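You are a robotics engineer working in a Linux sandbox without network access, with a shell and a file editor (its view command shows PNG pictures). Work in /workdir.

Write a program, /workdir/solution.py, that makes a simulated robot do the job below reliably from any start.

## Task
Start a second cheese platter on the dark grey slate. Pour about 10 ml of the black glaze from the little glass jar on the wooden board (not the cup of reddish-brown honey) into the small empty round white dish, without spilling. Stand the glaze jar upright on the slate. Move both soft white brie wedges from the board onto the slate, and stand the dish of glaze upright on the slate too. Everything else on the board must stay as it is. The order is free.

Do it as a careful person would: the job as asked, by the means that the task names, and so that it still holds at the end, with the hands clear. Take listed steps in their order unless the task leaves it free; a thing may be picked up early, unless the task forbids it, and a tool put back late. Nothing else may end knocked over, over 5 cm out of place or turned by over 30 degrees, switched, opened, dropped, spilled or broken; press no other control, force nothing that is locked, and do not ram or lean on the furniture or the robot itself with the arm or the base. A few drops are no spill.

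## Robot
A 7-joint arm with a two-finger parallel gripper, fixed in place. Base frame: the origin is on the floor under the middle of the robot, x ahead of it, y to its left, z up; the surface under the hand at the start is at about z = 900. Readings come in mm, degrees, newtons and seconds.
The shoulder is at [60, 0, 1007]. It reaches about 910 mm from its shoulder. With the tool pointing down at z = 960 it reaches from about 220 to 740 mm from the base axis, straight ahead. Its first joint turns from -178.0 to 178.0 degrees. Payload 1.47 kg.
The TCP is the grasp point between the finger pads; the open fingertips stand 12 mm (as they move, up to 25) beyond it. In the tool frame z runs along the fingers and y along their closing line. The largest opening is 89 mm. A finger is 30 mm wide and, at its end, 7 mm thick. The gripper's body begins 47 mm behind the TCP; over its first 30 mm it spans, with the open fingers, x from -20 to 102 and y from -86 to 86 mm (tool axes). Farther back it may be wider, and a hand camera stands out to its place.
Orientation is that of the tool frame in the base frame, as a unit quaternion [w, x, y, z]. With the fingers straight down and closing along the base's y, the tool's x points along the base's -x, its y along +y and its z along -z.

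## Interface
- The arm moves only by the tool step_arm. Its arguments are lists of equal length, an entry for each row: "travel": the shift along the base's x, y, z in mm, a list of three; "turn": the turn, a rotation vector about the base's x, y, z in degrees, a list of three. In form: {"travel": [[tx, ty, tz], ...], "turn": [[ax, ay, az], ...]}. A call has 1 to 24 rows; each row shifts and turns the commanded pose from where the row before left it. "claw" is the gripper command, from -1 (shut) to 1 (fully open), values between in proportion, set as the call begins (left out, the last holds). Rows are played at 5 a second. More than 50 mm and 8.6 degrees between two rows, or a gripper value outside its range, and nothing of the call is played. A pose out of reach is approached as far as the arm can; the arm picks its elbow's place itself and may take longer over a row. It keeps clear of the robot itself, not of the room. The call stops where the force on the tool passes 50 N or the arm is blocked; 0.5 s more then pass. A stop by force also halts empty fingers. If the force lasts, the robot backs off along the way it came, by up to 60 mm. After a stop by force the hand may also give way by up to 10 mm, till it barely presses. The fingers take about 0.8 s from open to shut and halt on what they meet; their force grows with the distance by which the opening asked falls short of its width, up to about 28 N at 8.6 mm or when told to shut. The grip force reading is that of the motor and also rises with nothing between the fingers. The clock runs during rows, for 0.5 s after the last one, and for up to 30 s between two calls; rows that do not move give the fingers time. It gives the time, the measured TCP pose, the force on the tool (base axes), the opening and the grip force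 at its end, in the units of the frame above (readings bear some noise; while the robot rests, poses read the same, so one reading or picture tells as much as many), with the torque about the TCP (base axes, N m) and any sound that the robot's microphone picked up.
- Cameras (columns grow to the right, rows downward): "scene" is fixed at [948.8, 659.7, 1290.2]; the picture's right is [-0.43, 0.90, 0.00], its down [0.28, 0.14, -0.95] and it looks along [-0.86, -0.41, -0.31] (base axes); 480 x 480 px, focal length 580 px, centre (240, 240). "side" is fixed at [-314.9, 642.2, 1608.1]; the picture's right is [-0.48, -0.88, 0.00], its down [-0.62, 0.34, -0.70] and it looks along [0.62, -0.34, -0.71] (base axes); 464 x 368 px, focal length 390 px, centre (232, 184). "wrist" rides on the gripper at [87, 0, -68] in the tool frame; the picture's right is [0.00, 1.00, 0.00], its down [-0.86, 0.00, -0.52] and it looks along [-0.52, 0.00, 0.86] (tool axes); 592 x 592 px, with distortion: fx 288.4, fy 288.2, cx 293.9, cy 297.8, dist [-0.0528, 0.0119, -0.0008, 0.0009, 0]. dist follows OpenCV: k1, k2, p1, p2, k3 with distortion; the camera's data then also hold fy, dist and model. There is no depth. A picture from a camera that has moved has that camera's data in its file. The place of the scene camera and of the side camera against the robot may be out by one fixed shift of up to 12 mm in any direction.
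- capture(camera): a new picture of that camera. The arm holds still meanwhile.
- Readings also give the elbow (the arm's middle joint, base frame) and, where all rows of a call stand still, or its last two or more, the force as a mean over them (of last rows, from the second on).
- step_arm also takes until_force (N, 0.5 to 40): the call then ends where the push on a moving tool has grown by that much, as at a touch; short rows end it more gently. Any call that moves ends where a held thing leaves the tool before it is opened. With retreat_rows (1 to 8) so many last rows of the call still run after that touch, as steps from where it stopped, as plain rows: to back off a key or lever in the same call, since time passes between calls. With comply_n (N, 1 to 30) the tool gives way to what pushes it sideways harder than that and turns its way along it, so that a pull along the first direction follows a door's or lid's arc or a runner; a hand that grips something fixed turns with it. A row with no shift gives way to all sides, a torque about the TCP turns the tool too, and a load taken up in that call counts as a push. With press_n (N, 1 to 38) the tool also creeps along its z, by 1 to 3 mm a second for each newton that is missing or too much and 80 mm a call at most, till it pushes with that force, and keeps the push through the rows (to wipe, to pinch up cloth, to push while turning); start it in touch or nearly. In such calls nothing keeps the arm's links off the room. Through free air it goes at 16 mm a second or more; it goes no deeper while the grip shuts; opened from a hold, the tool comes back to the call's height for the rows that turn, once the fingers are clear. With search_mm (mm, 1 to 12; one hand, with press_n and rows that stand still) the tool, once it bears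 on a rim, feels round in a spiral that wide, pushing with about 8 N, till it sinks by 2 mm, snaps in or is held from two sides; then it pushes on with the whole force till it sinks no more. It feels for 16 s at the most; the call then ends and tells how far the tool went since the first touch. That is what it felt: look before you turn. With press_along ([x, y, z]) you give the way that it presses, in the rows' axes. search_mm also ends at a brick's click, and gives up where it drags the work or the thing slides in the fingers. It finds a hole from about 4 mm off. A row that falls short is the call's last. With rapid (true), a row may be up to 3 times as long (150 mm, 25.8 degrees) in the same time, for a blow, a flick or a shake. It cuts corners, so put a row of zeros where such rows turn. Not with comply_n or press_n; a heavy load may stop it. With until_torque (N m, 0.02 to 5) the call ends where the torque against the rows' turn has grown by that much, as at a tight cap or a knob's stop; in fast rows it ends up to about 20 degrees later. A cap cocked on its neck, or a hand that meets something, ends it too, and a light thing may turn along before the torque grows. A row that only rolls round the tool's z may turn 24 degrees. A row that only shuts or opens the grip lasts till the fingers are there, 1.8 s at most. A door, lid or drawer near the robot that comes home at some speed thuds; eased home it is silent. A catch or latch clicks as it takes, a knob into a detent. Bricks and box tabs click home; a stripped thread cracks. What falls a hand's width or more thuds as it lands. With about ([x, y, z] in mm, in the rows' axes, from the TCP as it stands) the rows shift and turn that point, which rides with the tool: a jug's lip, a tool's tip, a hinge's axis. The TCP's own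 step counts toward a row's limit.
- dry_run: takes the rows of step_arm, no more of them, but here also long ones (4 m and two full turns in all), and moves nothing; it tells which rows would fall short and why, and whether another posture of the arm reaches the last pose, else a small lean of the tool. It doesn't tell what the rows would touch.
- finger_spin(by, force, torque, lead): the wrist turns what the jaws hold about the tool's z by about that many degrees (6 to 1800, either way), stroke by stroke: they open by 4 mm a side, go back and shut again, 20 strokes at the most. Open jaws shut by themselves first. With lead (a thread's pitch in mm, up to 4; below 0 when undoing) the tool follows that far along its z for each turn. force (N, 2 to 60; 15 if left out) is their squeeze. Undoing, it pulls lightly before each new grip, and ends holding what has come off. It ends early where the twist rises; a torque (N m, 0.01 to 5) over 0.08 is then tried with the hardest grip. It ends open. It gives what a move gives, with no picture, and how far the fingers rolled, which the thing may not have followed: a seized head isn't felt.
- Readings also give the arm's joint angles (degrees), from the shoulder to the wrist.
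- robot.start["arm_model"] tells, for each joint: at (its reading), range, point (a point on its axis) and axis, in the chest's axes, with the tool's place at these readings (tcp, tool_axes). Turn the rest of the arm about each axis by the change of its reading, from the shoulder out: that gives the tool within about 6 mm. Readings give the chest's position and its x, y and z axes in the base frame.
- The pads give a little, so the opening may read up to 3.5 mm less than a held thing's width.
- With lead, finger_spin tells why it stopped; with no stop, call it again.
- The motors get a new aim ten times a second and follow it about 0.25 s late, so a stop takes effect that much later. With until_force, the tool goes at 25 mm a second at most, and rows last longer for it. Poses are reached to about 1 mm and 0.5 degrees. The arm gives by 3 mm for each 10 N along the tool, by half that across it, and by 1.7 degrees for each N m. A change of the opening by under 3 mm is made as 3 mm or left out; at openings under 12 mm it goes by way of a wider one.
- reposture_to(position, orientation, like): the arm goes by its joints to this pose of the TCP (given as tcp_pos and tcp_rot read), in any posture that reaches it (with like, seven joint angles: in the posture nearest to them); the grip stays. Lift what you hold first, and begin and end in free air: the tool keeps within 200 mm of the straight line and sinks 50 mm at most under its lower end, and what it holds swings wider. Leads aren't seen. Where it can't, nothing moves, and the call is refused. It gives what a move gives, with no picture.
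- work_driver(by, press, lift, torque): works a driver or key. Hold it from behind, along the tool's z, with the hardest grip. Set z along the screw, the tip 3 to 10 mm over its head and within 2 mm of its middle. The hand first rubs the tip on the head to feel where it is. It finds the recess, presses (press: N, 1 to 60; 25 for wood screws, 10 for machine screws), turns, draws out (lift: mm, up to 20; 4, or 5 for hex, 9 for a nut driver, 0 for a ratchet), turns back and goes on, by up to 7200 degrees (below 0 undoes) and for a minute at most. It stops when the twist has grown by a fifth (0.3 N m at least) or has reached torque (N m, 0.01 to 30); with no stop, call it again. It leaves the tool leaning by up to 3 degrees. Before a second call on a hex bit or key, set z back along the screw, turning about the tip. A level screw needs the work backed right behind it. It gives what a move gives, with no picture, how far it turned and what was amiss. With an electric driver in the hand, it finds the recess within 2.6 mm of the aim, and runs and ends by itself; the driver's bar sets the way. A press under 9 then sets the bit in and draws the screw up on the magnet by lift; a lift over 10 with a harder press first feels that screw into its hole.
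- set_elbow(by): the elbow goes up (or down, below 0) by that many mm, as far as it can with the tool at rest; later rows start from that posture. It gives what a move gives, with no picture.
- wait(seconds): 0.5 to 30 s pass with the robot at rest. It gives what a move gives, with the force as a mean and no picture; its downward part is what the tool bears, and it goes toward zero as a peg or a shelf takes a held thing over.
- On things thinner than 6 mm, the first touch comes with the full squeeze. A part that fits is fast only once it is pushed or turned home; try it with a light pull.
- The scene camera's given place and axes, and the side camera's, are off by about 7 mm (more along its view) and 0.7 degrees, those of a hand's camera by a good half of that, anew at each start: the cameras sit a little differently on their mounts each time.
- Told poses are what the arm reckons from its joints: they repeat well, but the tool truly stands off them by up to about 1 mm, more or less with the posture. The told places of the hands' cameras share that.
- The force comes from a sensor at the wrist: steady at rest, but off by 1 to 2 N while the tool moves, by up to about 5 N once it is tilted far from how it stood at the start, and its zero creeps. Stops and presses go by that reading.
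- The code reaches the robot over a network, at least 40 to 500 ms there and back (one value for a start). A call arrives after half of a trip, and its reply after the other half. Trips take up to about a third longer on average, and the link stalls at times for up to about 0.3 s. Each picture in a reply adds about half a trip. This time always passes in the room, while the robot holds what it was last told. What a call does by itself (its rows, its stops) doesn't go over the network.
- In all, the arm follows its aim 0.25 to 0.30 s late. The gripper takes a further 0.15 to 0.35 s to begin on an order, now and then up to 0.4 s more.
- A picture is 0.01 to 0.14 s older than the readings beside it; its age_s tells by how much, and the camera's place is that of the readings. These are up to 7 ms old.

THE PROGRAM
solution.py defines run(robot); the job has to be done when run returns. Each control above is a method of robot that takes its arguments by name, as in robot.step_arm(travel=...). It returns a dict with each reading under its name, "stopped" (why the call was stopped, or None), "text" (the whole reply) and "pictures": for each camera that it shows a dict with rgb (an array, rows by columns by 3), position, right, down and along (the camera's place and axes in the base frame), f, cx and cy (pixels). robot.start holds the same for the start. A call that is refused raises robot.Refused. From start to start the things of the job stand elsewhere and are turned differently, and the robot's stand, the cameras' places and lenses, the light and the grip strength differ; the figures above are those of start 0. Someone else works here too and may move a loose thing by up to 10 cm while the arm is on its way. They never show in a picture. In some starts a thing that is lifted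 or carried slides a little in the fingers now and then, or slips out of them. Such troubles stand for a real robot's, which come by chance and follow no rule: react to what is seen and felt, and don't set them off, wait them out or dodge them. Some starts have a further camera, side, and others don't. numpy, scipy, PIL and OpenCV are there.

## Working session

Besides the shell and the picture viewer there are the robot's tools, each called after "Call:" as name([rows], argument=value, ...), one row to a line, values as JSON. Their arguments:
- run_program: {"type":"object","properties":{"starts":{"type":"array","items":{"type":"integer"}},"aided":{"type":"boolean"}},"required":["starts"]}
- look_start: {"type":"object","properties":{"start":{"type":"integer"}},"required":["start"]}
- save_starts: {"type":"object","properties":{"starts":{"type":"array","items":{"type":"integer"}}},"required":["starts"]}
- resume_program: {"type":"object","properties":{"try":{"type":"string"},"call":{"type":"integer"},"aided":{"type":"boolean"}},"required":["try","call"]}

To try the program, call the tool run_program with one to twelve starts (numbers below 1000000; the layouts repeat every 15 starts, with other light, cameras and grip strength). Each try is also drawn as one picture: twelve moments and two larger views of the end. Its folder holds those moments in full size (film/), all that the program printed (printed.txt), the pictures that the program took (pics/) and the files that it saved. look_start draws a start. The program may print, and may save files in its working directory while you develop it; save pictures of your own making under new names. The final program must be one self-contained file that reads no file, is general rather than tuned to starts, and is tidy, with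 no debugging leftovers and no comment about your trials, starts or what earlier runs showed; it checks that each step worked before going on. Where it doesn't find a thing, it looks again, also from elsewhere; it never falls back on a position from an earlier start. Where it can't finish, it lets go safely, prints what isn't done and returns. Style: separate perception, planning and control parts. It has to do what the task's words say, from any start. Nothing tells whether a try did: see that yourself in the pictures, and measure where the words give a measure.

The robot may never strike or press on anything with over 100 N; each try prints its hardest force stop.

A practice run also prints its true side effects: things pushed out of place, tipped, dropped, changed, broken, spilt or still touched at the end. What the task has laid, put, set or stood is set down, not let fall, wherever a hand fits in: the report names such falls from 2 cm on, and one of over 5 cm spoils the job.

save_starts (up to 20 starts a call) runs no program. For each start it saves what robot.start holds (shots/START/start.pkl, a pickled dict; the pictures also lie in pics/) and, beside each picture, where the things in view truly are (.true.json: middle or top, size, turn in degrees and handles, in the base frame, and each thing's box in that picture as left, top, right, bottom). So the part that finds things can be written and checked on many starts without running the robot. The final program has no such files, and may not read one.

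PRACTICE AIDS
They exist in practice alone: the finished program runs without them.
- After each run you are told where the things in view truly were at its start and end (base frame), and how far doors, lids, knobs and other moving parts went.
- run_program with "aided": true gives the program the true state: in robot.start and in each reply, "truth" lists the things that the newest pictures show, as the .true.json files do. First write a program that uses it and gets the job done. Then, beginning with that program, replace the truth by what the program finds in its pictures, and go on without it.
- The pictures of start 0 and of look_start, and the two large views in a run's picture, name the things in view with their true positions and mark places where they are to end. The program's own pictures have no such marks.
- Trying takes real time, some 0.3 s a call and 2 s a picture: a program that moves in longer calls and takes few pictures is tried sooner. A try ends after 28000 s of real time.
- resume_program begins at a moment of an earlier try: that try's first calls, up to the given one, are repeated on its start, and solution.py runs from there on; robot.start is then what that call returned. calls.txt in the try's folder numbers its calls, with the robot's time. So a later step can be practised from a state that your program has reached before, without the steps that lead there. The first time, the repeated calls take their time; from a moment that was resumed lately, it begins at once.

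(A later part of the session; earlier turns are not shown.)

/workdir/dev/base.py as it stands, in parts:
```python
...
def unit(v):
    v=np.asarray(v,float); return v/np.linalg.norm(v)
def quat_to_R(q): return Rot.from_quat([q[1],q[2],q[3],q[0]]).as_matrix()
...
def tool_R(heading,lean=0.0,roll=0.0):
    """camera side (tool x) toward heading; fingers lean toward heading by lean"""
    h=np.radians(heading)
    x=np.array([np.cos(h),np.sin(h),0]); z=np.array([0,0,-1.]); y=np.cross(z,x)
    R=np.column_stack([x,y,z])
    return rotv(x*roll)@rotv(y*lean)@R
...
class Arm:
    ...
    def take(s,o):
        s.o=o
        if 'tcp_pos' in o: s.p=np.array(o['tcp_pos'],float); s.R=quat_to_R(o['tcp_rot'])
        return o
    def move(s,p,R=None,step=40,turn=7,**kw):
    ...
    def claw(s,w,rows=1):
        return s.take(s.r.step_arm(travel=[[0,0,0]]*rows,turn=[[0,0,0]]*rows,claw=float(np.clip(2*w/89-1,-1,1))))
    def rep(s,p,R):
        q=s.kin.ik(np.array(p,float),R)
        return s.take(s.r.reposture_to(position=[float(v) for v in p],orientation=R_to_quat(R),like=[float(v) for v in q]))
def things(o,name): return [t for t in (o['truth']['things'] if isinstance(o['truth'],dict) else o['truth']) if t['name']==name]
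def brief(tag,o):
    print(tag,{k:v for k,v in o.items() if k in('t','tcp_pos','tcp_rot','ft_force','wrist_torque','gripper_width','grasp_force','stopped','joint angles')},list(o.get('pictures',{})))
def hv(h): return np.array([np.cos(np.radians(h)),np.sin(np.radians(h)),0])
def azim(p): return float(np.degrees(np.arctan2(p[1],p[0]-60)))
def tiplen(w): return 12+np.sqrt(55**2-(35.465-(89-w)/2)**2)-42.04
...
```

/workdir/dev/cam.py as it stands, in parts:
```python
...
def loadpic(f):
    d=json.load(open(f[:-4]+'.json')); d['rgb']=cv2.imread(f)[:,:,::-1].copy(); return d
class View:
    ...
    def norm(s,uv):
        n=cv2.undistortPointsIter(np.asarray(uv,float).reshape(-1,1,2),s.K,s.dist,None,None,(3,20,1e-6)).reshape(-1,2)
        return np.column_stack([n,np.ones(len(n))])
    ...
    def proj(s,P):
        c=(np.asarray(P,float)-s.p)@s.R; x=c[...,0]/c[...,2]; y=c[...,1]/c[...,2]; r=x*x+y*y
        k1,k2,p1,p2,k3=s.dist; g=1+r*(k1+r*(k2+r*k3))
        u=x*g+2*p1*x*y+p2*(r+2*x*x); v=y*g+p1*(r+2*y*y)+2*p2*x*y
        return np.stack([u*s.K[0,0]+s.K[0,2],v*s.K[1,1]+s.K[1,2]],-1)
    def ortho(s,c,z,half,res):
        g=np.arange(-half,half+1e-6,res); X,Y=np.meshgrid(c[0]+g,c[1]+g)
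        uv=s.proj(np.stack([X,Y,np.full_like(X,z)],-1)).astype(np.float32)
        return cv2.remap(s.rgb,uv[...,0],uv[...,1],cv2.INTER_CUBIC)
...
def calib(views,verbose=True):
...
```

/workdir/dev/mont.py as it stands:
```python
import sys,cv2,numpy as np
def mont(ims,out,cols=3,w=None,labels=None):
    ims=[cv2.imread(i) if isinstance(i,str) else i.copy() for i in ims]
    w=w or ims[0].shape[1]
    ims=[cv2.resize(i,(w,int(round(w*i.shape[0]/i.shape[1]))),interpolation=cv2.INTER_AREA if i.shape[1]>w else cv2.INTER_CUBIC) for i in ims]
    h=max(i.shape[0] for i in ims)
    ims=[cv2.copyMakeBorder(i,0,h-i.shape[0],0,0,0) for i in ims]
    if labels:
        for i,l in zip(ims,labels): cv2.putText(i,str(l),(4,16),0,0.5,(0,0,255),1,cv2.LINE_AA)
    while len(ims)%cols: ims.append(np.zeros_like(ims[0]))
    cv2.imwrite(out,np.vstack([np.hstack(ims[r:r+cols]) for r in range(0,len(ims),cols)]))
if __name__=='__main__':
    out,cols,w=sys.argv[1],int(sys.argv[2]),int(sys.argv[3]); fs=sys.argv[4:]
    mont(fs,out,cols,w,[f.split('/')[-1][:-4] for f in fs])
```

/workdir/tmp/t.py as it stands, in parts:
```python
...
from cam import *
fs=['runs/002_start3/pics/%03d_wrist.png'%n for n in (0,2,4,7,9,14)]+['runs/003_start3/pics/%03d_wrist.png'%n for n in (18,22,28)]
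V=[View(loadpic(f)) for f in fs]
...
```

View /workdir/tmp/m.png

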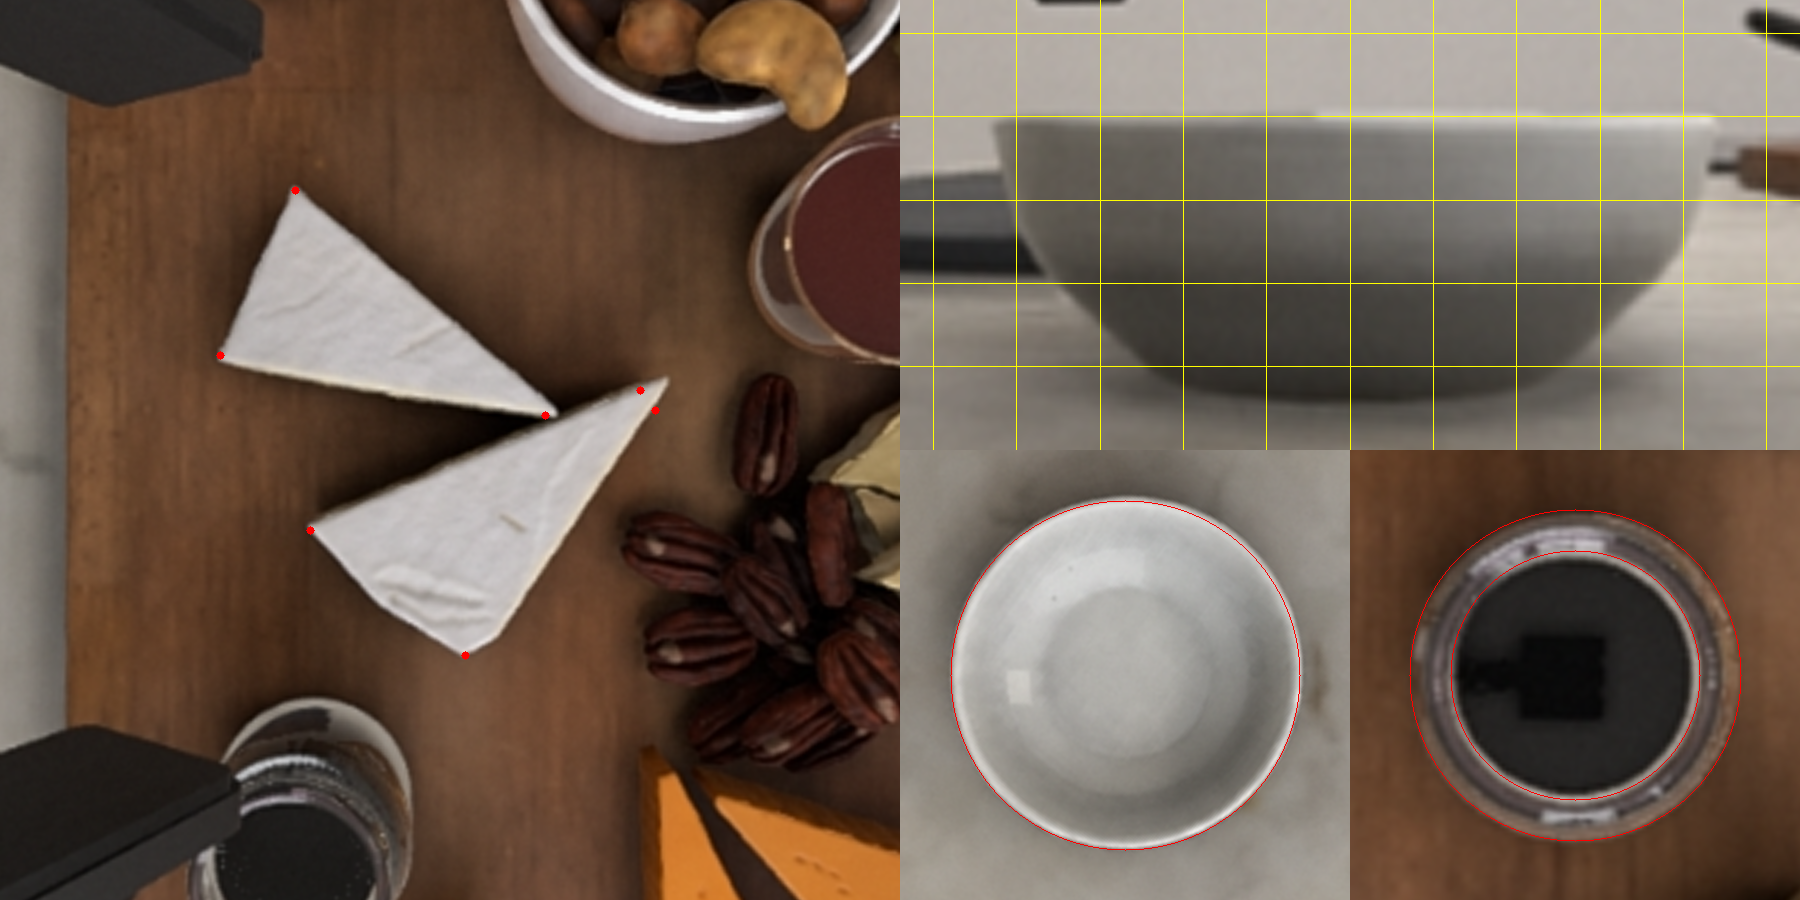

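```bash
cd /workdir; cat >> dev/base.py <<'EOF'
def goto(a,p,R=None,**kw):
    R=a.R if R is None else R
    o=a.move(p,R,**kw)
    for i in range(2):
        if o['stopped'] or (np.linalg.norm(a.p-p)<0.8 and Rot.from_matrix(R@a.R.T).magnitude()<0.008): break
        o=a.move(p,R)
    if np.linalg.norm(a.p-p)>2: print('short',np.round(a.p-p,1),o['stopped'])
    return o
def tr(robot,name,k=0):
    t=things(robot.capture(camera='wrist'),name); return t if k is None else t[k]
def st(t): return (t['centre'],t.get('yaw'),t.get('tilt'),t.get('corners'),t.get('top_z'))
EOF
cat > dev/p3.py <<'EOF'
def run(robot):
    a=Arm(robot); s=robot.start
    w=s['pictures']['wrist']; R0=quat_to_R(s['tcp_rot']); cam=R0.T@(w['position']-np.array(s['tcp_pos']))
    def look(c,h,lean=31):
        R=tool_R(h,lean); goto(a,c-R@cam,R)
    dish=np.array(things(s,'dip dish')[0]['centre']); h=azim(dish)
    a.rep(np.array([60,0,1150])+hv(h)*420,tool_R(h,30))
    look(dish+[0,0,190],h); dish=np.array(tr(robot,'dip dish')['centre']); h=azim(dish)
    sl=[t for t in things(s,'slate') if 'top' in t][0]; u=hv(sl['yaw']); c=np.array(sl['top'])
    if np.linalg.norm(c+u-[60,0,0])<np.linalg.norm(c-u-[60,0,0]): u=-u
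    spot=c+u*85
    side=1; lean=15
    def dpose(c,h):
        R=tool_R(h,lean,side*14); y=np.cross(-Z,hv(h))
        return np.array([c[0],c[1],c[2]+20])+side*y*38.5-R[:,2]*24.7,R
    g,R=dpose(dish-[0,0,15],h)
    a.claw(26); goto(a,g-R[:,2]*50,R); print(st(tr(robot,'dip dish')))
    brief('down',goto(a,g,R,until_force=5)); print(st(tr(robot,'dip dish')))
    brief('grip',a.claw(0)); print(st(tr(robot,'dip dish')))
    brief('lift',goto(a,a.p+[0,0,50],step=15)); print(st(tr(robot,'dip dish')))
    g,R=dpose(spot,azim(spot)); goto(a,g+[0,0,40],R,step=25); print(st(tr(robot,'dip dish')))
    goto(a,g+[0,0,8],R,step=15)
    o=a.move(g-[0,0,5],R,step=1.5,until_force=3); brief('set',o); print(o['text'],g); print(st(tr(robot,'dip dish')))
    a.claw(26); print(st(tr(robot,'dip dish'))); goto(a,a.p-R[:,2]*60,step=20)
    a.claw(62); dish=np.array(tr(robot,'dip dish')['centre']); look(dish+[0,0,150],azim(dish)); tr(robot,'dip dish')
    jar=np.array(things(s,'small glaze jar')[0]['centre']); hj=azim(jar); R=tool_R(hj,40)
    look(jar+[0,0,170],hj,40); jar=np.array(tr(robot,'small glaze jar')['centre'])
    g=np.array([jar[0],jar[1],933.])-R[:,2]*(tiplen(43)-12)
    goto(a,g-R[:,2]*60,R)
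    brief('down',goto(a,g,R,step=15,until_force=6)); robot.capture(camera='wrist')
    brief('grip',a.claw(0)); print(st(tr(robot,'small glaze jar')))
    lip=a.R.T@(np.array([jar[0],jar[1],955.])+hv(hj)*17-a.p)
    brief('lift',goto(a,a.p+[0,0,70],step=15)); print(st(tr(robot,'small glaze jar')))
    hp=azim(dish)-70
    L=dish-hv(hp)*6; L[2]=1005
    R=tool_R(hp,40); brief('over',goto(a,L-R@lip,R,step=25,turn=5)); print(st(tr(robot,'small glaze jar')),st(tr(robot,'dip dish')))
    for tilt in [20,34,38,42,46,50,54,58,62,66,70,74,78]:
        L[2]=np.interp(tilt,[15,45,90],[992,972,955])
        R=tool_R(hp,40-tilt); o=a.move(L-R@lip,R,turn=2)
        o=a.take(robot.wait(seconds=4))
        print(tilt,o['t'],st(tr(robot,'small glaze jar')))
        if tilt in(46,54,62,70,78):
            L[2]=1000; R=tool_R(hp,40); a.move(L-R@lip,R,turn=4)
            goto(a,a.p-hv(hp)*45+Z*10); robot.wait(seconds=1); robot.capture(camera='wrist')
            goto(a,L-R@lip,R); L[2]=np.interp(tilt,[15,45,90],[992,972,955]); R=tool_R(hp,40-tilt+8); a.move(L-R@lip,R,turn=3)
    L[2]=1000; R=tool_R(hp,40); a.move(L-R@lip,R,turn=4)
    L=c-u*20+hv(hp)*17; L[2]=909+39+50; goto(a,L-R@lip,R,step=25); L[2]-=42; goto(a,L-R@lip,R,step=15)
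    L[2]-=13; o=a.move(L-R@lip,R,step=1.5,until_force=3); brief('set',o); print(L-R@lip); print(st(tr(robot,'small glaze jar')))
    a.claw(62); goto(a,a.p-R[:,2]*30+Z*40,step=20); print(st(tr(robot,'small glaze jar')))
    for hh,ll,off in [(0,31,0),(0,10,50),(70,10,50),(-70,10,50)]:
        hh=azim(dish)+hh; look(dish+[0,0,130]+hv(hh)*off,hh,ll); robot.capture(camera='wrist')
    # wedge B
    W=things(s,'brie wedge'); B=[t for t in W if t['corners'][0]!=t['corners'][1]][0]
    look(np.array(B['centre'])+[0,0,170],azim(B['centre'])); 
    k=np.array(B['corners'],float); k[:,2]=0
    d=unit(k[0]-k[1]); n=np.cross(Z,d); wid=abs((k[2]-k[1])@n); mid=k[1]+n*((k[2]-k[1])@n)/2
    hw=np.degrees(np.arctan2(d[1],d[0])); print('wid',wid,hw,(k[2]-k[1])@d)
    R=tool_R(hw,15); tip=mid+d*11; tip[2]=916+2+15*np.sin(np.radians(15)); g=tip-R[:,2]*24
    a.claw(50); goto(a,g+Z*40,R); robot.capture(camera='wrist')
    brief('down',goto(a,g,R,step=5,until_force=4)); print([st(t) for t in tr(robot,'brie wedge',None)])
    for wv in [46,43,40,37,34]:
        o=a.claw(wv,2); print(wv,o['gripper_width'],o['grasp_force'],o['ft_force'])
        if o['grasp_force']>2.5: break
    print([st(t) for t in tr(robot,'brie wedge',None)])
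    brief('lift',goto(a,a.p+Z*50,step=10)); print([st(t) for t in tr(robot,'brie wedge',None)])
EOF
cat dev/base.py dev/p3.py > solution.py
```

```text
(no output)
```

Call:
run_program(starts=[5], aided=true)

```text
start 5: the program ran to its end; ended at 290 s after 168 calls; force stops 0; side effects: brie is still touched; picture: runs/004_start5/film.png
truly, at the start (base frame, mm): small glaze jar middle [406.0, 543.0, 935.0], turned -45.0 degrees; dip dish middle [35.0, 605.0, 915.0], turned 45.0 degrees; slate top [412.0, 200.0, 909.0], turned 141.0 degrees; brie wedge middle [486.0, 478.0, 926.0]; brie wedge middle [474.0, 525.0, 926.0]
truly, at the end (base frame, mm): small glaze jar middle [400.0, 211.0, 928.0], turned -154.0 degrees; dip dish middle [484.0, 144.0, 924.0], turned -17.0 degrees; slate top [412.0, 200.0, 909.0], turned 141.0 degrees; brie wedge middle [486.0, 478.0, 926.0]; brie wedge middle [476.0, 523.0, 976.0]; pecan middle [501.0, 563.0, 920.0], turned -116.0 degrees; pecan middle [490.0, 580.0, 920.0], turned -143.0 degrees; pecan middle [506.0, 580.0, 924.0], turned 93.0 degrees; cheese board middle [515.0, 553.0, 908.0], turned -45.0 degrees; peanut middle [552.0, 483.0, 952.0], turned -96.0 degrees; almond middle [557.0, 485.0, 959.0], turned 50.0 degrees; pecan middle [485.0, 598.0, 920.0], turned -167.0 degrees; pecan middle [533.0, 558.0, 920.0], turned 147.0 degrees; pecan middle [517.0, 580.0, 920.0], turned -72.0 degrees; cashew middle [566.0, 501.0, 964.0], turned 79.0 degrees; pecan middle [493.0, 603.0, 925.0], turned -163.0 degrees
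truly, parts that move: hob power key slides from 0 (shut) to 2 (open) mm: -0 at the start, -0 to -0 on the way, -0 at the end
52, None, None)
58 147.9 ([458.0, 169.0, 971.0], -148.0, 56, None, None)
62 154.6 ([459.0, 168.0, 971.0], -147.0, 60, None, None)
66 174.8 ([459.0, 169.0, 971.0], -147.0, 64, None, None)
70 181.1 ([459.0, 167.0, 971.0], -146.0, 68, None, None)
74 204.1 ([462.0, 165.0, 970.0], -146.0, 69, None, None)
78 210.5 ([462.0, 164.0, 970.0], -144.0, 73, None, None)
set {'stopped': "stopped in row 7: the force on the tool changed by as much as was asked; the commanded pose now lies on the row's line, as far along as the tool got", 't': 239.5, 'tcp_pos': [392.9, 219.7, 938.0], 'tcp_rot': [0.147, 0.849, -0.406, 0.306], 'ft_force': [-0.2, 0.3, -0.1], 'wrist_torque': [0.0, -0.04, -0.03], 'gripper_width': 41.6, 'grasp_force': 27.7, 'joint angles': [51.9, -5.0, 1.4, 132.6, -41.1, 69.8, 125.1]} []
[392.60982275 219.32376791 932.26303459]
([399.0, 212.0, 931.0], -154.0, 10, None, None)
([400.0, 211.0, 928.0], -154.0, 0, None, None)
wid 39.18900784065612 -7.471559176592377 1.1052893128015833
down {'stopped': None, 't': 278.8, 'tcp_pos': [456.7, 520.1, 945.3], 'tcp_rot': [0.008, 0.99, -0.066, 0.129], 'ft_force': [0.4, 0.2, -0.2], 'wrist_torque': [-0.04, 0.06, -0.03], 'gripper_width': 50.0, 'grasp_force': 0.0, 'joint angles': [81.5, 37.0, -35.1, 78.4, 8.2, 62.7, 57.7]} []
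[([486.0, 478.0, 926.0], None, None, [[500.0, 518.0, 926.0], [500.0, 518.0, 926.0], [462.0, 464.0, 927.0], [496.0, 451.0, 925.0]], 935.0), ([474.0, 525.0, 926.0], None, None, [[515.0, 532.0, 930.0], [454.0, 540.0, 925.0], [450.0, 501.0, 926.0], [516.0, 528.0, 921.0]], 935.0)]
46 46.1 0.3 [0.3, 0.3, -0.4]
43 43.3 0.0 [0.2, 0.5, -0.2]
40 41.2 2.1 [0.2, 0.6, 0.2]
37 39.2 5.2 [0.2, 0.6, 0.4]
[([486.0, 478.0, 926.0], None, None, [[500.0, 518.0, 926.0], [500.0, 518.0, 926.0], [462.0, 464.0, 927.0], [496.0, 451.0, 925.0]], 935.0), ([475.0, 523.0, 926.0], None, None, [[515.0, 532.0, 930.0], [453.0, 537.0, 925.0], [452.0, 500.0, 917.0], [516.0, 528.0, 921.0]], 935.0)]
lift {'stopped': None, 't': 289.6, 'tcp_pos': [457.1, 520.6, 996.4], 'tcp_rot': [0.008, 0.99, -0.066, 0.129], 'ft_force': [0.2, 0.3, -0.6], 'wrist_torque': [-0.04, 0.04, -0.04], 'gripper_width': 38.8, 'grasp_force': 4.4, 'joint angles': [80.1, 35.8, -35.0, 71.2, 7.4, 70.4, 57.4]} []
[([486.0, 478.0, 926.0], None, None, [[500.0, 518.0, 926.0], [500.0, 518.0, 926.0], [462.0, 464.0, 927.0], [496.0, 451.0, 925.0]], 935.0), ([476.0, 523.0, 976.0], None, None, [[516.0, 533.0, 980.0], [454.0, 537.0, 976.0], [453.0, 501.0, 968.0], [517.0, 528.0, 970.0]], 986.0)]
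```

```bash
cd /workdir; head -48 runs/004_start5/printed.txt | sed -e "s/'tcp_rot[^]]*\], //; s/, None, None//g" | cut -c1-260 | grep -v -e chest -e elbow; ls runs/004_start5/pics/*.png | xargs -n1 basename | sed 's/_wrist.png//' | tr '\n' ' '
```

```text
([35.0, 605.0, 915.0], 45.0, 0)
down {'stopped': None, 't': 14.4, 'tcp_pos': [79.6, 600.5, 943.5], 'ft_force': [0.0, 0.0, 0.1], 'wrist_torque': [-0.03, 0.02, 0.01], 'gripper_width': 26.5, 'grasp_force': 0.0, 'joint angles': [83.9, 17.5, -0.5, 103.1, 21.5, 48.5, -19.9]} []
([35.0, 605.0, 915.0], 45.0, 0)
grip {'stopped': None, 't': 16.2, 'tcp_pos': [79.3, 600.5, 943.7], 'ft_force': [-0.7, 0.0, 0.5], 'wrist_torque': [-0.03, 0.01, 0.0], 'gripper_width': 6.4, 'grasp_force': 27.4, 'joint angles': [83.9, 17.4, -0.5, 103.1, 21.6, 48.5, -19.9]} []
([37.0, 603.0, 915.0], 47.0, 1)
lift {'stopped': None, 't': 18.2, 'tcp_pos': [79.2, 600.7, 994.0], 'ft_force': [0.0, -0.2, -0.7], 'wrist_torque': [-0.01, -0.02, 0.0], 'gripper_width': 6.4, 'grasp_force': 27.4, 'joint angles': [83.4, 15.0, -0.3, 98.2, 19.4, 55.5, -17.0]} []
([37.0, 604.0, 965.0], 47.0, 1)
([477.0, 145.0, 963.0], -26.0, 1)
set {'stopped': "stopped in row 8: the force on the tool changed by as much as was asked; the commanded pose now lies on the row's line, as far along as the tool got", 't': 30.5, 'tcp_pos': [486.8, 102.4, 952.8], 'ft_force': [-0.5, 0.0, 0.5], 'wrist_torque': [
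t: 30.5
tcp_pos: [486.8, 102.4, 952.8]
tcp_rot: [-0.142, 0.972, 0.151, 0.107]
ft_force: [-0.5, 0.0, 0.5]
wrist_torque: [-0.02, 0.04, -0.03]
gripper_width: 6.4
grasp_force: 27.3
joint angles: [45.7, -16.0, -37.1, 137.6, 9.8, 43.3, -15.4]
joints allow a turn about the tool's z of: [200.0, -210.0]
stopped in row 8: the force on the tool changed by as much as was asked; the commanded pose now lies on the row's line, as far along as the tool got [486.66626163 102.61296494 952.14967242]
([477.0, 144.0, 924.0], -26.0, 1)
([477.0, 144.0, 924.0], -26.0, 0)
down {'stopped': None, 't': 53.1, 'tcp_pos': [401.4, 536.5, 941.8], 'ft_force': [-0.3, 0.0, -0.1], 'wrist_torque': [-0.07, 0.06, -0.06], 'gripper_width': 62.0, 'grasp_force': 0.0, 'joint angles': [52.5, 15.1, 4.6, 121.3, -5.1, 3.9, 3.6]} []
grip {'stopped': None, 't': 56.0, 'tcp_pos': [400.9, 537.2, 944.2], 'ft_force': [-2.3, -0.1, 4.2], 'wrist_torque': [-0.11, 0.1, -0.09], 'gripper_width': 41.6, 'grasp_force': 27.4, 'joint angles': [53.3, 14.9, 3.8, 121.3, -5.7, 3.7, 4.5]} []
([406.0, 544.0, 936.0], -45.0, 0)
lift {'stopped': None, 't': 59.1, 'tcp_pos': [401.0, 537.5, 1014.3], 'ft_force': [-0.2, 0.0, -1.0], 'wrist_torque': [-0.05, 0.07, -0.05], 'gripper_width': 41.6, 'grasp_force': 27.7, 'joint angles': [50.9, 8.6, 6.8, 116.8, -2.1, 14.6, 0.9]} []
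([406.0, 544.0, 1005.0], -44.0, 0)
over {'stopped': None, 't': 66.7, 'tcp_pos': [458.9, 168.8, 994.4], 'ft_force': [-0.1, -0.3, -0.7], 'wrist_torque': [0.1, -0.03, 0.01], 'gripper_width': 41.6, 'grasp_force': 27.3, 'joint angles': [47.8, -8.2, -5.7, 127.7, -43.8, 69.9, 112.5]} []
([464.0, 162.0, 986.0], -154.0, 0) ([477.0, 144.0, 924.0], -26.0, 0)
20 75.0 ([460.0, 166.0, 976.0], -153.0, 20)
34 82.3 ([459.0, 169.0, 972.0], -151.0, 34)
38 88.6 ([459.0, 168.0, 972.0], -151.0, 38)
42 95.1 ([458.0, 169.0, 970.0], -150.0, 42)
46 101.4 ([458.0, 169.0, 971.0], -150.0, 45)
50 120.2 ([457.0, 169.0, 970.0], -149.0, 48)
54 126.5 ([458.0, 169.0, 970.0], -149.0, 52)
58 147.9 ([458.0, 169.0, 971.0], -148.0, 56)
62 154.6 ([459.0, 168.0, 971.0], -147.0, 60)
66 174.8 ([459.0, 169.0, 971.0], -147.0, 64)
70 181.1 ([459.0, 167.0, 971.0], -146.0, 68)
74 204.1 ([462.0, 165.0, 970.0], -146.0, 69)
78 210.5 ([462.0, 164.0, 970.0], -144.0, 73)
set {'stopped': "stopped in row 7: the force on the tool changed by as much as was asked; the commanded pose now lies on the row's line, as far along as the tool got", 't': 239.5, 'tcp_pos': [392.9, 219.7, 938.0], 'ft_force': [-0.2, 0.3, -0.1], 'wrist_torque':
[392.60982275 219.32376791 932.26303459]
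([399.0, 212.0, 931.0], -154.0, 10)
([400.0, 211.0, 928.0], -154.0, 0)
000_scene.png 000_side.png 000 005 011 013 015 018 023 027 029 034 037 042 048 051 054 059 060 064 068 073 077 081 086 092 096 101 109 113 118 124 128 132 141 144 149 161 167 171 176 178 182 188 191 197 201 
```

```bash
cd /workdir; python3 -c "
import cv2,sys
sys.path.insert(0,'dev')
from mont import mont
r='runs/004_start5/pics/'
ns=[13,18,48,59,73,77,81,86,92,96,101,113,118,128,132,141,144,149,161,171,176,178,197,201]
mont([cv2.imread(r+'%03d_wrist.png'%n)[90:470,104:484] for n in ns],'tmp/m.png',6,320,ns)
"
```

```text
(no output)
```

View /workdir/tmp/m.png

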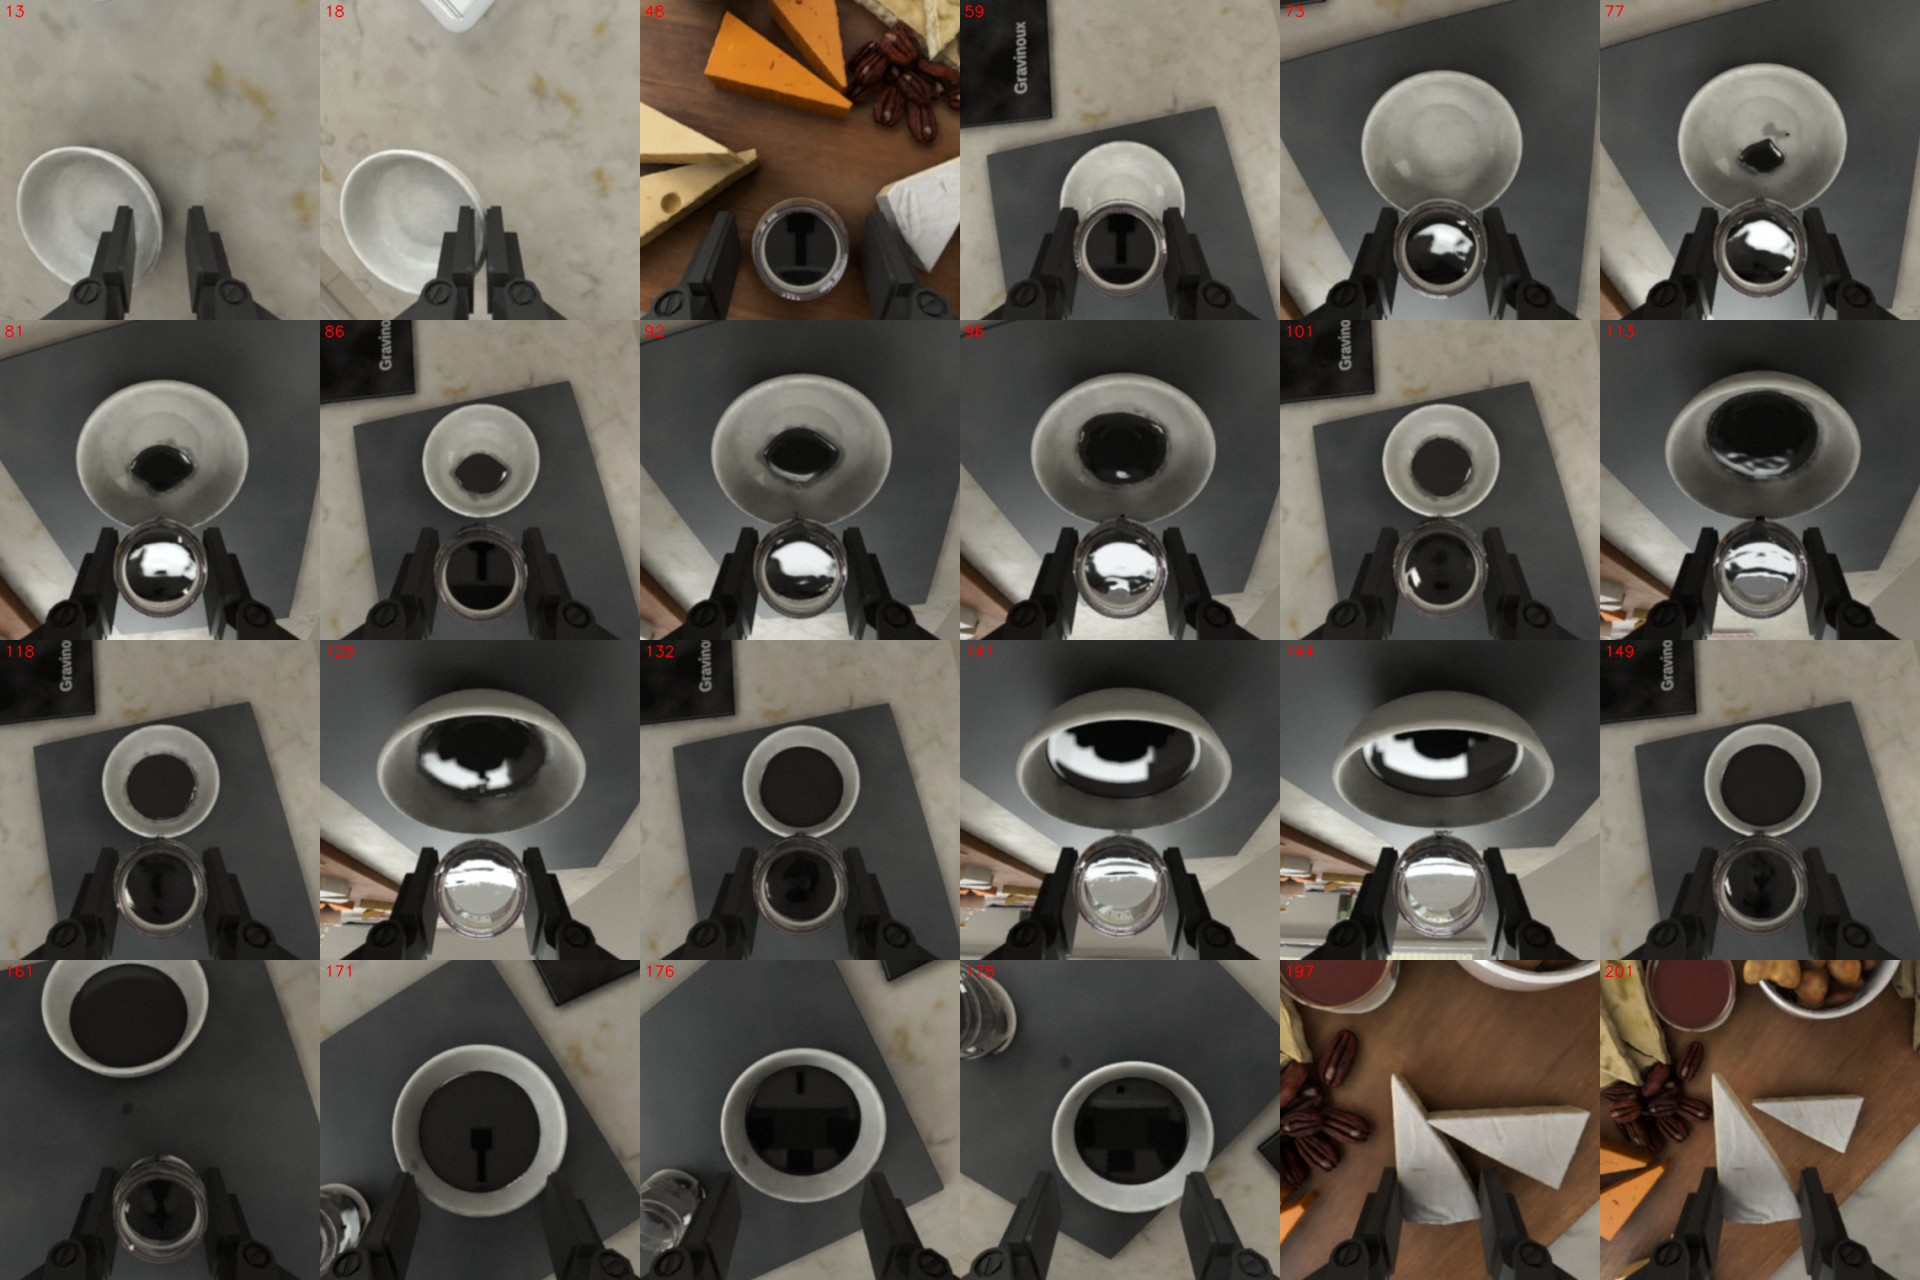

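```bash
cd /workdir; cat > tmp/t.py <<'EOF'
import sys; sys.path.insert(0,'dev')
from cam import *
from mont import mont
r='runs/004_start5/pics/%03d_wrist.png'
V=[View(loadpic(r%n)) for n in (0,5,11,37,42,48,188,191,182,178,176,171)]
x,P=calib(V); np.save('tmp/x5.npy',x)
h,e=np.histogram(P[:,2],np.arange(894,920,1.5)); print(list(zip(e.tolist(),h.tolist())))
def edge(v,c,z,r0,r1,sign,n=120):
    a=np.arange(n)*2*np.pi/n; rr=np.arange(r0,r1,0.1)
    Pp=np.stack([c[0]+np.cos(a)[:,None]*rr,c[1]+np.sin(a)[:,None]*rr,np.full((n,len(rr)),z)],-1)
    uv=v.proj(Pp).astype(np.float32); g=cv2.remap(cv2.cvtColor(v.rgb,cv2.COLOR_RGB2GRAY).astype(np.float32),uv[...,0],uv[...,1],cv2.INTER_CUBIC)
    g=cv2.GaussianBlur(g,(0,0),3,sigmaY=0.3); d=sign*np.gradient(g,axis=1); k=d.argmax(1)
    return Pp[np.arange(n),k]
def circ(P):
    f=least_squares(lambda p:np.linalg.norm(P[:,:2]-p[:2],axis=1)-p[2],np.r_[P[:,:2].mean(0),30],loss='cauchy',f_scale=0.5); return f.x
ims=[]
for n in (86,101,118,132,149,171,176,178,182,161):
    v=View(loadpic(r%n),x); c=(477,144) if n<171 else (484,144)
    rim=circ(edge(v,c,938.5,37,47,-1)); 
    out=[circ(edge(v,rim,z,12,36,1)).round(2)-np.r_[rim[:2].round(2),0] for z in (915,921)]
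    print(n,v.p.round(1),'rim',rim.round(2),'pool915',out[0].round(2),'pool921',out[1].round(2))
    ims.append(v.ortho(rim,918,50,0.25)[:,:,::-1])
mont(ims[:6],'tmp/m.png',6,300)
EOF
python3 tmp/t.py
```

```text
pairs [(1, 0, 26), (2, 0, 9), (2, 1, 40), (5, 4, 271), (6, 4, 65), (6, 5, 47), (7, 4, 20), (7, 5, 28), (7, 6, 163), (8, 3, 34), (9, 3, 53), (9, 8, 10), (10, 3, 36), (10, 8, 20), (10, 9, 25), (11, 3, 98), (11, 8, 43), (11, 9, 49), (11, 10, 29)] 
x [ 0.08 -0.44 -1.88  0.13 -0.18 -0.03] med 0.35 was 0.52
[(894.0, 5), (895.5, 7), (897.0, 21), (898.5, 61), (900.0, 37), (901.5, 18), (903.0, 24), (904.5, 54), (906.0, 113), (907.5, 37), (909.0, 12), (910.5, 4), (912.0, 11), (913.5, 13), (915.0, 17), (916.5, 16), (918.0, 16)]
86 [ 443.8  184.2 1108. ] rim [477.48 143.65  42.53] pool915 [-2.88  4.46 17.55] pool921 [-3.5   4.38 17.95]
101 [ 444.2  185.2 1107.7] rim [477.35 143.48  42.5 ] pool915 [-2.000e-02 -2.500e-01  2.442e+01] pool921 [-1.02  1.08 23.67]
118 [ 442.8  183.8 1107.4] rim [477.4  143.53  42.53] pool915 [ 0.89 -0.91 28.08] pool921 [-0.21  0.39 27.19]
132 [ 444.9  185.1 1107.9] rim [477.49 143.6   42.53] pool915 [ 0.89 -1.37 34.1 ] pool921 [ 0.31 -0.39 33.43]
149 [ 444.   185.3 1107.8] rim [477.33 143.57  42.48] pool915 [ 0.91 -1.44 34.33] pool921 [ 0.45 -0.53 33.78]
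171 [ 476.8  143.1 1056.7] rim [479.31 144.82  42.4 ] pool915 [-0.21  0.08 35.35] pool921 [-0.62  0.09 34.17]
176 [ 524.8  159.9 1056. ] rim [483.71 143.58  42.45] pool915 [-1.46 -0.75 34.7 ] pool921 [-0.74 -0.29 34.08]
178 [ 478.3  194.3 1055.2] rim [483.46 143.54  42.41] pool915 [-0.11 -2.02 34.54] pool921 [ 0.17 -0.99 34.11]
182 [ 507.7  102.8 1056.1] rim [483.94 143.49  42.47] pool915 [ 0.08  1.79 33.96] pool921 [-0.54  1.09 33.79]
161 [ 407.3  200.5 1046.6] rim [477.16 143.43  42.45] pool915 [ 0.65 -0.88 31.79] pool921 [ 1.43 -1.11 33.96]
```

View /workdir/tmp/m.png

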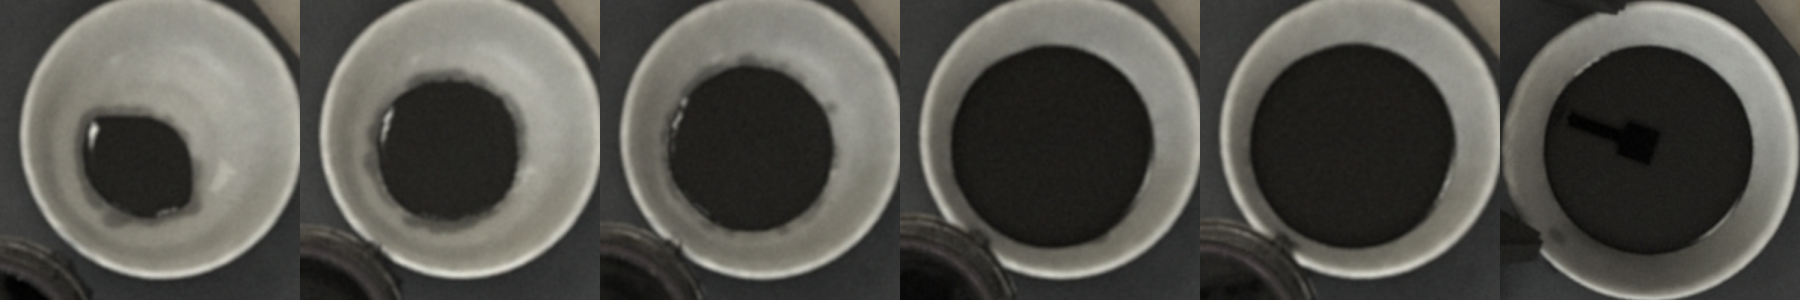

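```bash
cd /workdir; cat > dev/p4.py <<'EOF'
LIP=np.array([30.0,0,8.6])
def pour_pose(dish,hp,tilt,lip=LIP):
    L=np.array(dish,float)+hv(hp)*4; L[2]=dish[2]+15+8+39*np.cos(np.radians(tilt))+5*np.sin(np.radians(tilt))+4
    R=tool_R(hp,40-tilt); return L-R@lip,R
def run(robot):
    a=Arm(robot); s=robot.start
    w=s['pictures']['wrist']; R0=quat_to_R(s['tcp_rot']); cam=R0.T@(w['position']-np.array(s['tcp_pos']))
    def look(c,h,lean=31):
        R=tool_R(h,lean); goto(a,c-R@cam,R)
    dish=np.array(things(s,'dip dish')[0]['centre']); h=azim(dish)
    a.rep(np.array([60,0,1150])+hv(h)*420,tool_R(h,30))
    look(dish+[0,0,190],h); dish=np.array(tr(robot,'dip dish')['centre']); h=azim(dish)
    sl=[t for t in things(s,'slate') if 'top' in t][0]; u=hv(sl['yaw']); c=np.array(sl['top'])
    if np.linalg.norm(c+u-[60,0,0])<np.linalg.norm(c-u-[60,0,0]): u=-u
    spot=c+u*85
    side=1; lean=15
    def dpose(c,h):
        R=tool_R(h,lean,side*14); y=np.cross(-Z,hv(h))
        return np.array([c[0],c[1],c[2]+20])+side*y*38.5-R[:,2]*24.7,R
    g,R=dpose(dish-[0,0,15],h)
    a.claw(26); goto(a,g-R[:,2]*50,R); goto(a,g,R,until_force=5); a.claw(0)
    goto(a,a.p+[0,0,50],step=15)
    g,R=dpose(spot,azim(spot)); goto(a,g+[0,0,40],R,step=25)
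    goto(a,g+[0,0,8],R,step=15)
    a.move(g-[0,0,5],R,step=1.5,until_force=3)
    a.claw(26); goto(a,a.p-R[:,2]*60,step=20)
    a.claw(62); dish=np.array(tr(robot,'dip dish')['centre']); look(dish+[0,0,190],azim(dish)); print(st(tr(robot,'dip dish')))
    jar=np.array(things(s,'small glaze jar')[0]['centre']); hj=azim(jar); R=tool_R(hj,40)
    for dh,ll in [(-40,25),(40,25),(0,40)]:
        look(jar+[0,0,200],hj+dh,ll); jar=np.array(tr(robot,'small glaze jar')['centre'])
    g=np.array([jar[0],jar[1],937.])-R[:,2]*(tiplen(43)-12)
    goto(a,g-R[:,2]*60,R)
    brief('down',goto(a,g,R,step=15,until_force=6)); robot.capture(camera='wrist')
    brief('grip',a.claw(0)); print(st(tr(robot,'small glaze jar')))
    lip=a.R.T@(np.array([jar[0],jar[1],955.])+hv(hj)*17-a.p); print(lip)
    brief('lift',goto(a,a.p+[0,0,70],step=15)); print(st(tr(robot,'small glaze jar')))
    hp=azim(dish)-70
    goto(a,*pour_pose(dish,hp,0,lip),step=25,turn=5); print(st(tr(robot,'small glaze jar')),st(tr(robot,'dip dish')),hp)
    for tilt in [15,30]+list(range(36,82,2)):
        o=a.move(*pour_pose(dish,hp,tilt,lip),turn=2)
        o=a.take(robot.wait(seconds=4))
        print(tilt,o['t'],st(tr(robot,'small glaze jar')))
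    for tilt in [60,40,20,0]:
        o=a.move(*pour_pose(dish,hp,tilt,lip),turn=3); print(tilt,o['t'],st(tr(robot,'small glaze jar')))
EOF
cat dev/base.py dev/p4.py > solution.py
```

```text
(no output)
```

Call:
run_program(starts=[9], aided=true)

```text
start 9: the program ran to its end; ended at 227 s after 130 calls; force stops 0; side effects: balsamic jar is still touched; picture: runs/005_start9/film.png
truly, at the start (base frame, mm): small glaze jar middle [406.0, 543.0, 935.0], turned -45.0 degrees; dip dish middle [250.0, 541.0, 915.0], turned 136.0 degrees; slate top [417.0, 246.0, 909.0], turned -57.0 degrees; brie wedge middle [486.0, 478.0, 926.0]; brie wedge middle [474.0, 525.0, 926.0]
truly, at the end (base frame, mm): small glaze jar middle [361.0, 319.0, 970.0], turned -128.0 degrees; dip dish middle [372.0, 315.0, 924.0], turned 111.0 degrees; slate top [417.0, 246.0, 909.0], turned -57.0 degrees; brie wedge middle [486.0, 478.0, 926.0]; brie wedge middle [474.0, 525.0, 926.0]; slate middle [417.0, 246.0, 904.0], turned -57.0 degrees; cheese crumb middle [511.0, 383.0, 918.0], turned -45.0 degrees; cranberry cheese block middle [547.0, 402.0, 933.0], turned -47.0 degrees; cranberry cheese block middle [570.0, 383.0, 922.0], turned -45.0 degrees; almond middle [571.0, 451.0, 951.0], turned 159.0 degrees; cashew middle [564.0, 469.0, 959.0], turned 46.0 degrees; almond middle [557.0, 485.0, 959.0], turned 50.0 degrees; almond middle [574.0, 467.0, 957.0], turned 42.0 degrees; nut bowl middle [578.0, 475.0, 938.0], turned -45.0 degrees; almond middle [580.0, 479.0, 956.0], turned 12.0 degrees; cashew middle [566.0, 501.0, 964.0], turned 79.0 degrees
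6.3, 22.7, 119.9, -29.7, 5.7, 23.4]} []
grip {'stopped': None, 't': 54.9, 'tcp_pos': [401.8, 536.0, 945.2], 'tcp_rot': [-0.166, 0.823, 0.452, 0.301], 'ft_force': [0.0, 0.1, 0.0], 'wrist_torque': [-0.01, 0.0, 0.01], 'gripper_width': 41.6, 'grasp_force': 28.3, 'joint angles': [32.7, 16.3, 22.7, 119.9, -29.8, 5.6, 23.4]} []
([407.0, 543.0, 935.0], -46.0, 0, None, None)
[25.54080247 -0.19507235  8.76140471]
lift {'stopped': None, 't': 56.9, 'tcp_pos': [402.1, 536.1, 1015.5], 'tcp_rot': [-0.165, 0.823, 0.452, 0.301], 'ft_force': [0.4, -0.3, -0.4], 'wrist_torque': [-0.01, 0.04, 0.04], 'gripper_width': 41.6, 'grasp_force': 28.1, 'joint angles': [23.9, 10.1, 33.9, 116.5, -15.8, 15.3, 11.5]} []
([407.0, 543.0, 1005.0], -46.0, 0, None, None)
([361.0, 320.0, 970.0], -128.0, 1, None, None) ([372.0, 315.0, 924.0], 111.0, 0, None, None) -24.72585960626678
15 70.8 ([356.0, 322.0, 975.0], -128.0, 15, None, None)
30 78.1 ([354.0, 323.0, 979.0], -126.0, 30, None, None)
36 84.4 ([353.0, 324.0, 979.0], -126.0, 36, None, None)
38 90.6 ([353.0, 323.0, 980.0], -125.0, 38, None, None)
40 96.7 ([353.0, 324.0, 980.0], -125.0, 40, None, None)
42 102.6 ([352.0, 324.0, 980.0], -124.0, 42, None, None)
44 108.7 ([353.0, 324.0, 980.0], -124.0, 44, None, None)
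46 114.7 ([353.0, 324.0, 981.0], -124.0, 46, None, None)
48 120.8 ([353.0, 323.0, 980.0], -123.0, 48, None, None)
50 126.7 ([352.0, 323.0, 981.0], -123.0, 50, None, None)
52 132.8 ([353.0, 324.0, 980.0], -123.0, 52, None, None)
54 138.7 ([352.0, 324.0, 980.0], -123.0, 54, None, None)
56 144.6 ([353.0, 323.0, 979.0], -122.0, 56, None, None)
58 150.7 ([353.0, 324.0, 980.0], -122.0, 58, None, None)
60 156.9 ([353.0, 323.0, 979.0], -121.0, 60, None, None)
62 162.8 ([354.0, 324.0, 980.0], -121.0, 62, None, None)
64 168.9 ([353.0, 323.0, 979.0], -120.0, 64, None, None)
66 174.8 ([353.0, 323.0, 979.0], -121.0, 66, None, None)
68 180.9 ([354.0, 323.0, 978.0], -120.0, 68, None, None)
70 187.0 ([354.0, 323.0, 978.0], -119.0, 70, None, None)
72 192.9 ([354.0, 323.0, 977.0], -119.0, 72, None, None)
74 199.1 ([355.0, 323.0, 977.0], -119.0, 74, None, None)
76 205.2 ([355.0, 323.0, 977.0], -118.0, 76, None, None)
78 211.1 ([356.0, 322.0, 977.0], -117.0, 78, None, None)
80 217.2 ([355.0, 323.0, 975.0], -117.0, 80, None, None)
60 219.7 ([353.0, 324.0, 980.0], -121.0, 60, None, None)
40 222.1 ([353.0, 323.0, 981.0], -125.0, 40, None, None)
20 224.5 ([355.0, 322.0, 976.0], -127.0, 21, None, None)
0 227.0 ([361.0, 319.0, 970.0], -128.0, 0, None, None)
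```

```bash
cd /workdir; grep -n capture runs/005_start9/calls.txt | sed -n '4,12p' | tr '\n' ';'; cat > tmp/t.py <<'EOF'
import sys,glob; sys.path.insert(0,'dev')
from cam import *
from mont import mont
fs=sorted(glob.glob('runs/005_start9/pics/*wrist.png'))
V=[View(loadpic(f)) for f in fs[:9]]
x,P=calib(V); np.save('tmp/x9.npy',x)
T=[15,30]+list(range(36,82,2))+[60,40,20,0]
fs=fs[-len(T):]
ims=[];lab=[]
for t,f in list(zip(T,fs))[1:]:
    v=View(loadpic(f),x); ims.append(v.ortho((372,315),919,44,0.3)[:,:,::-1]); lab.append(t)
mont(ims,'tmp/m.png',7,260,lab)
EOF
python3 tmp/t.py
```

```text
25:25 36.6 s capture;29:29 42.1 s capture;32:32 45.5 s capture;38:38 52.9 s capture;40:40 55.1 s capture;42:42 57.1 s capture;46:46 63.3 s capture;47:47 63.7 s capture;50:50 71.0 s capture;pairs [(1, 0, 28), (3, 0, 12), (3, 1, 11), (3, 2, 25), (4, 0, 14), (4, 1, 58), (4, 3, 32), (5, 0, 19), (5, 1, 60), (5, 3, 14), (5, 4, 93), (6, 0, 23), (6, 1, 56), (6, 3, 23), (6, 4, 265), (6, 5, 306), (7, 0, 11), (7, 1, 30), (7, 4, 211), (7, 5, 221), (7, 6, 240), (8, 1, 34), (8, 4, 228), (8, 5, 235), (8, 6, 249), (8, 7, 335)] 
x [-1.62 -1.09 -1.4  -0.23  0.33  0.16] med 0.29 was 0.47
```

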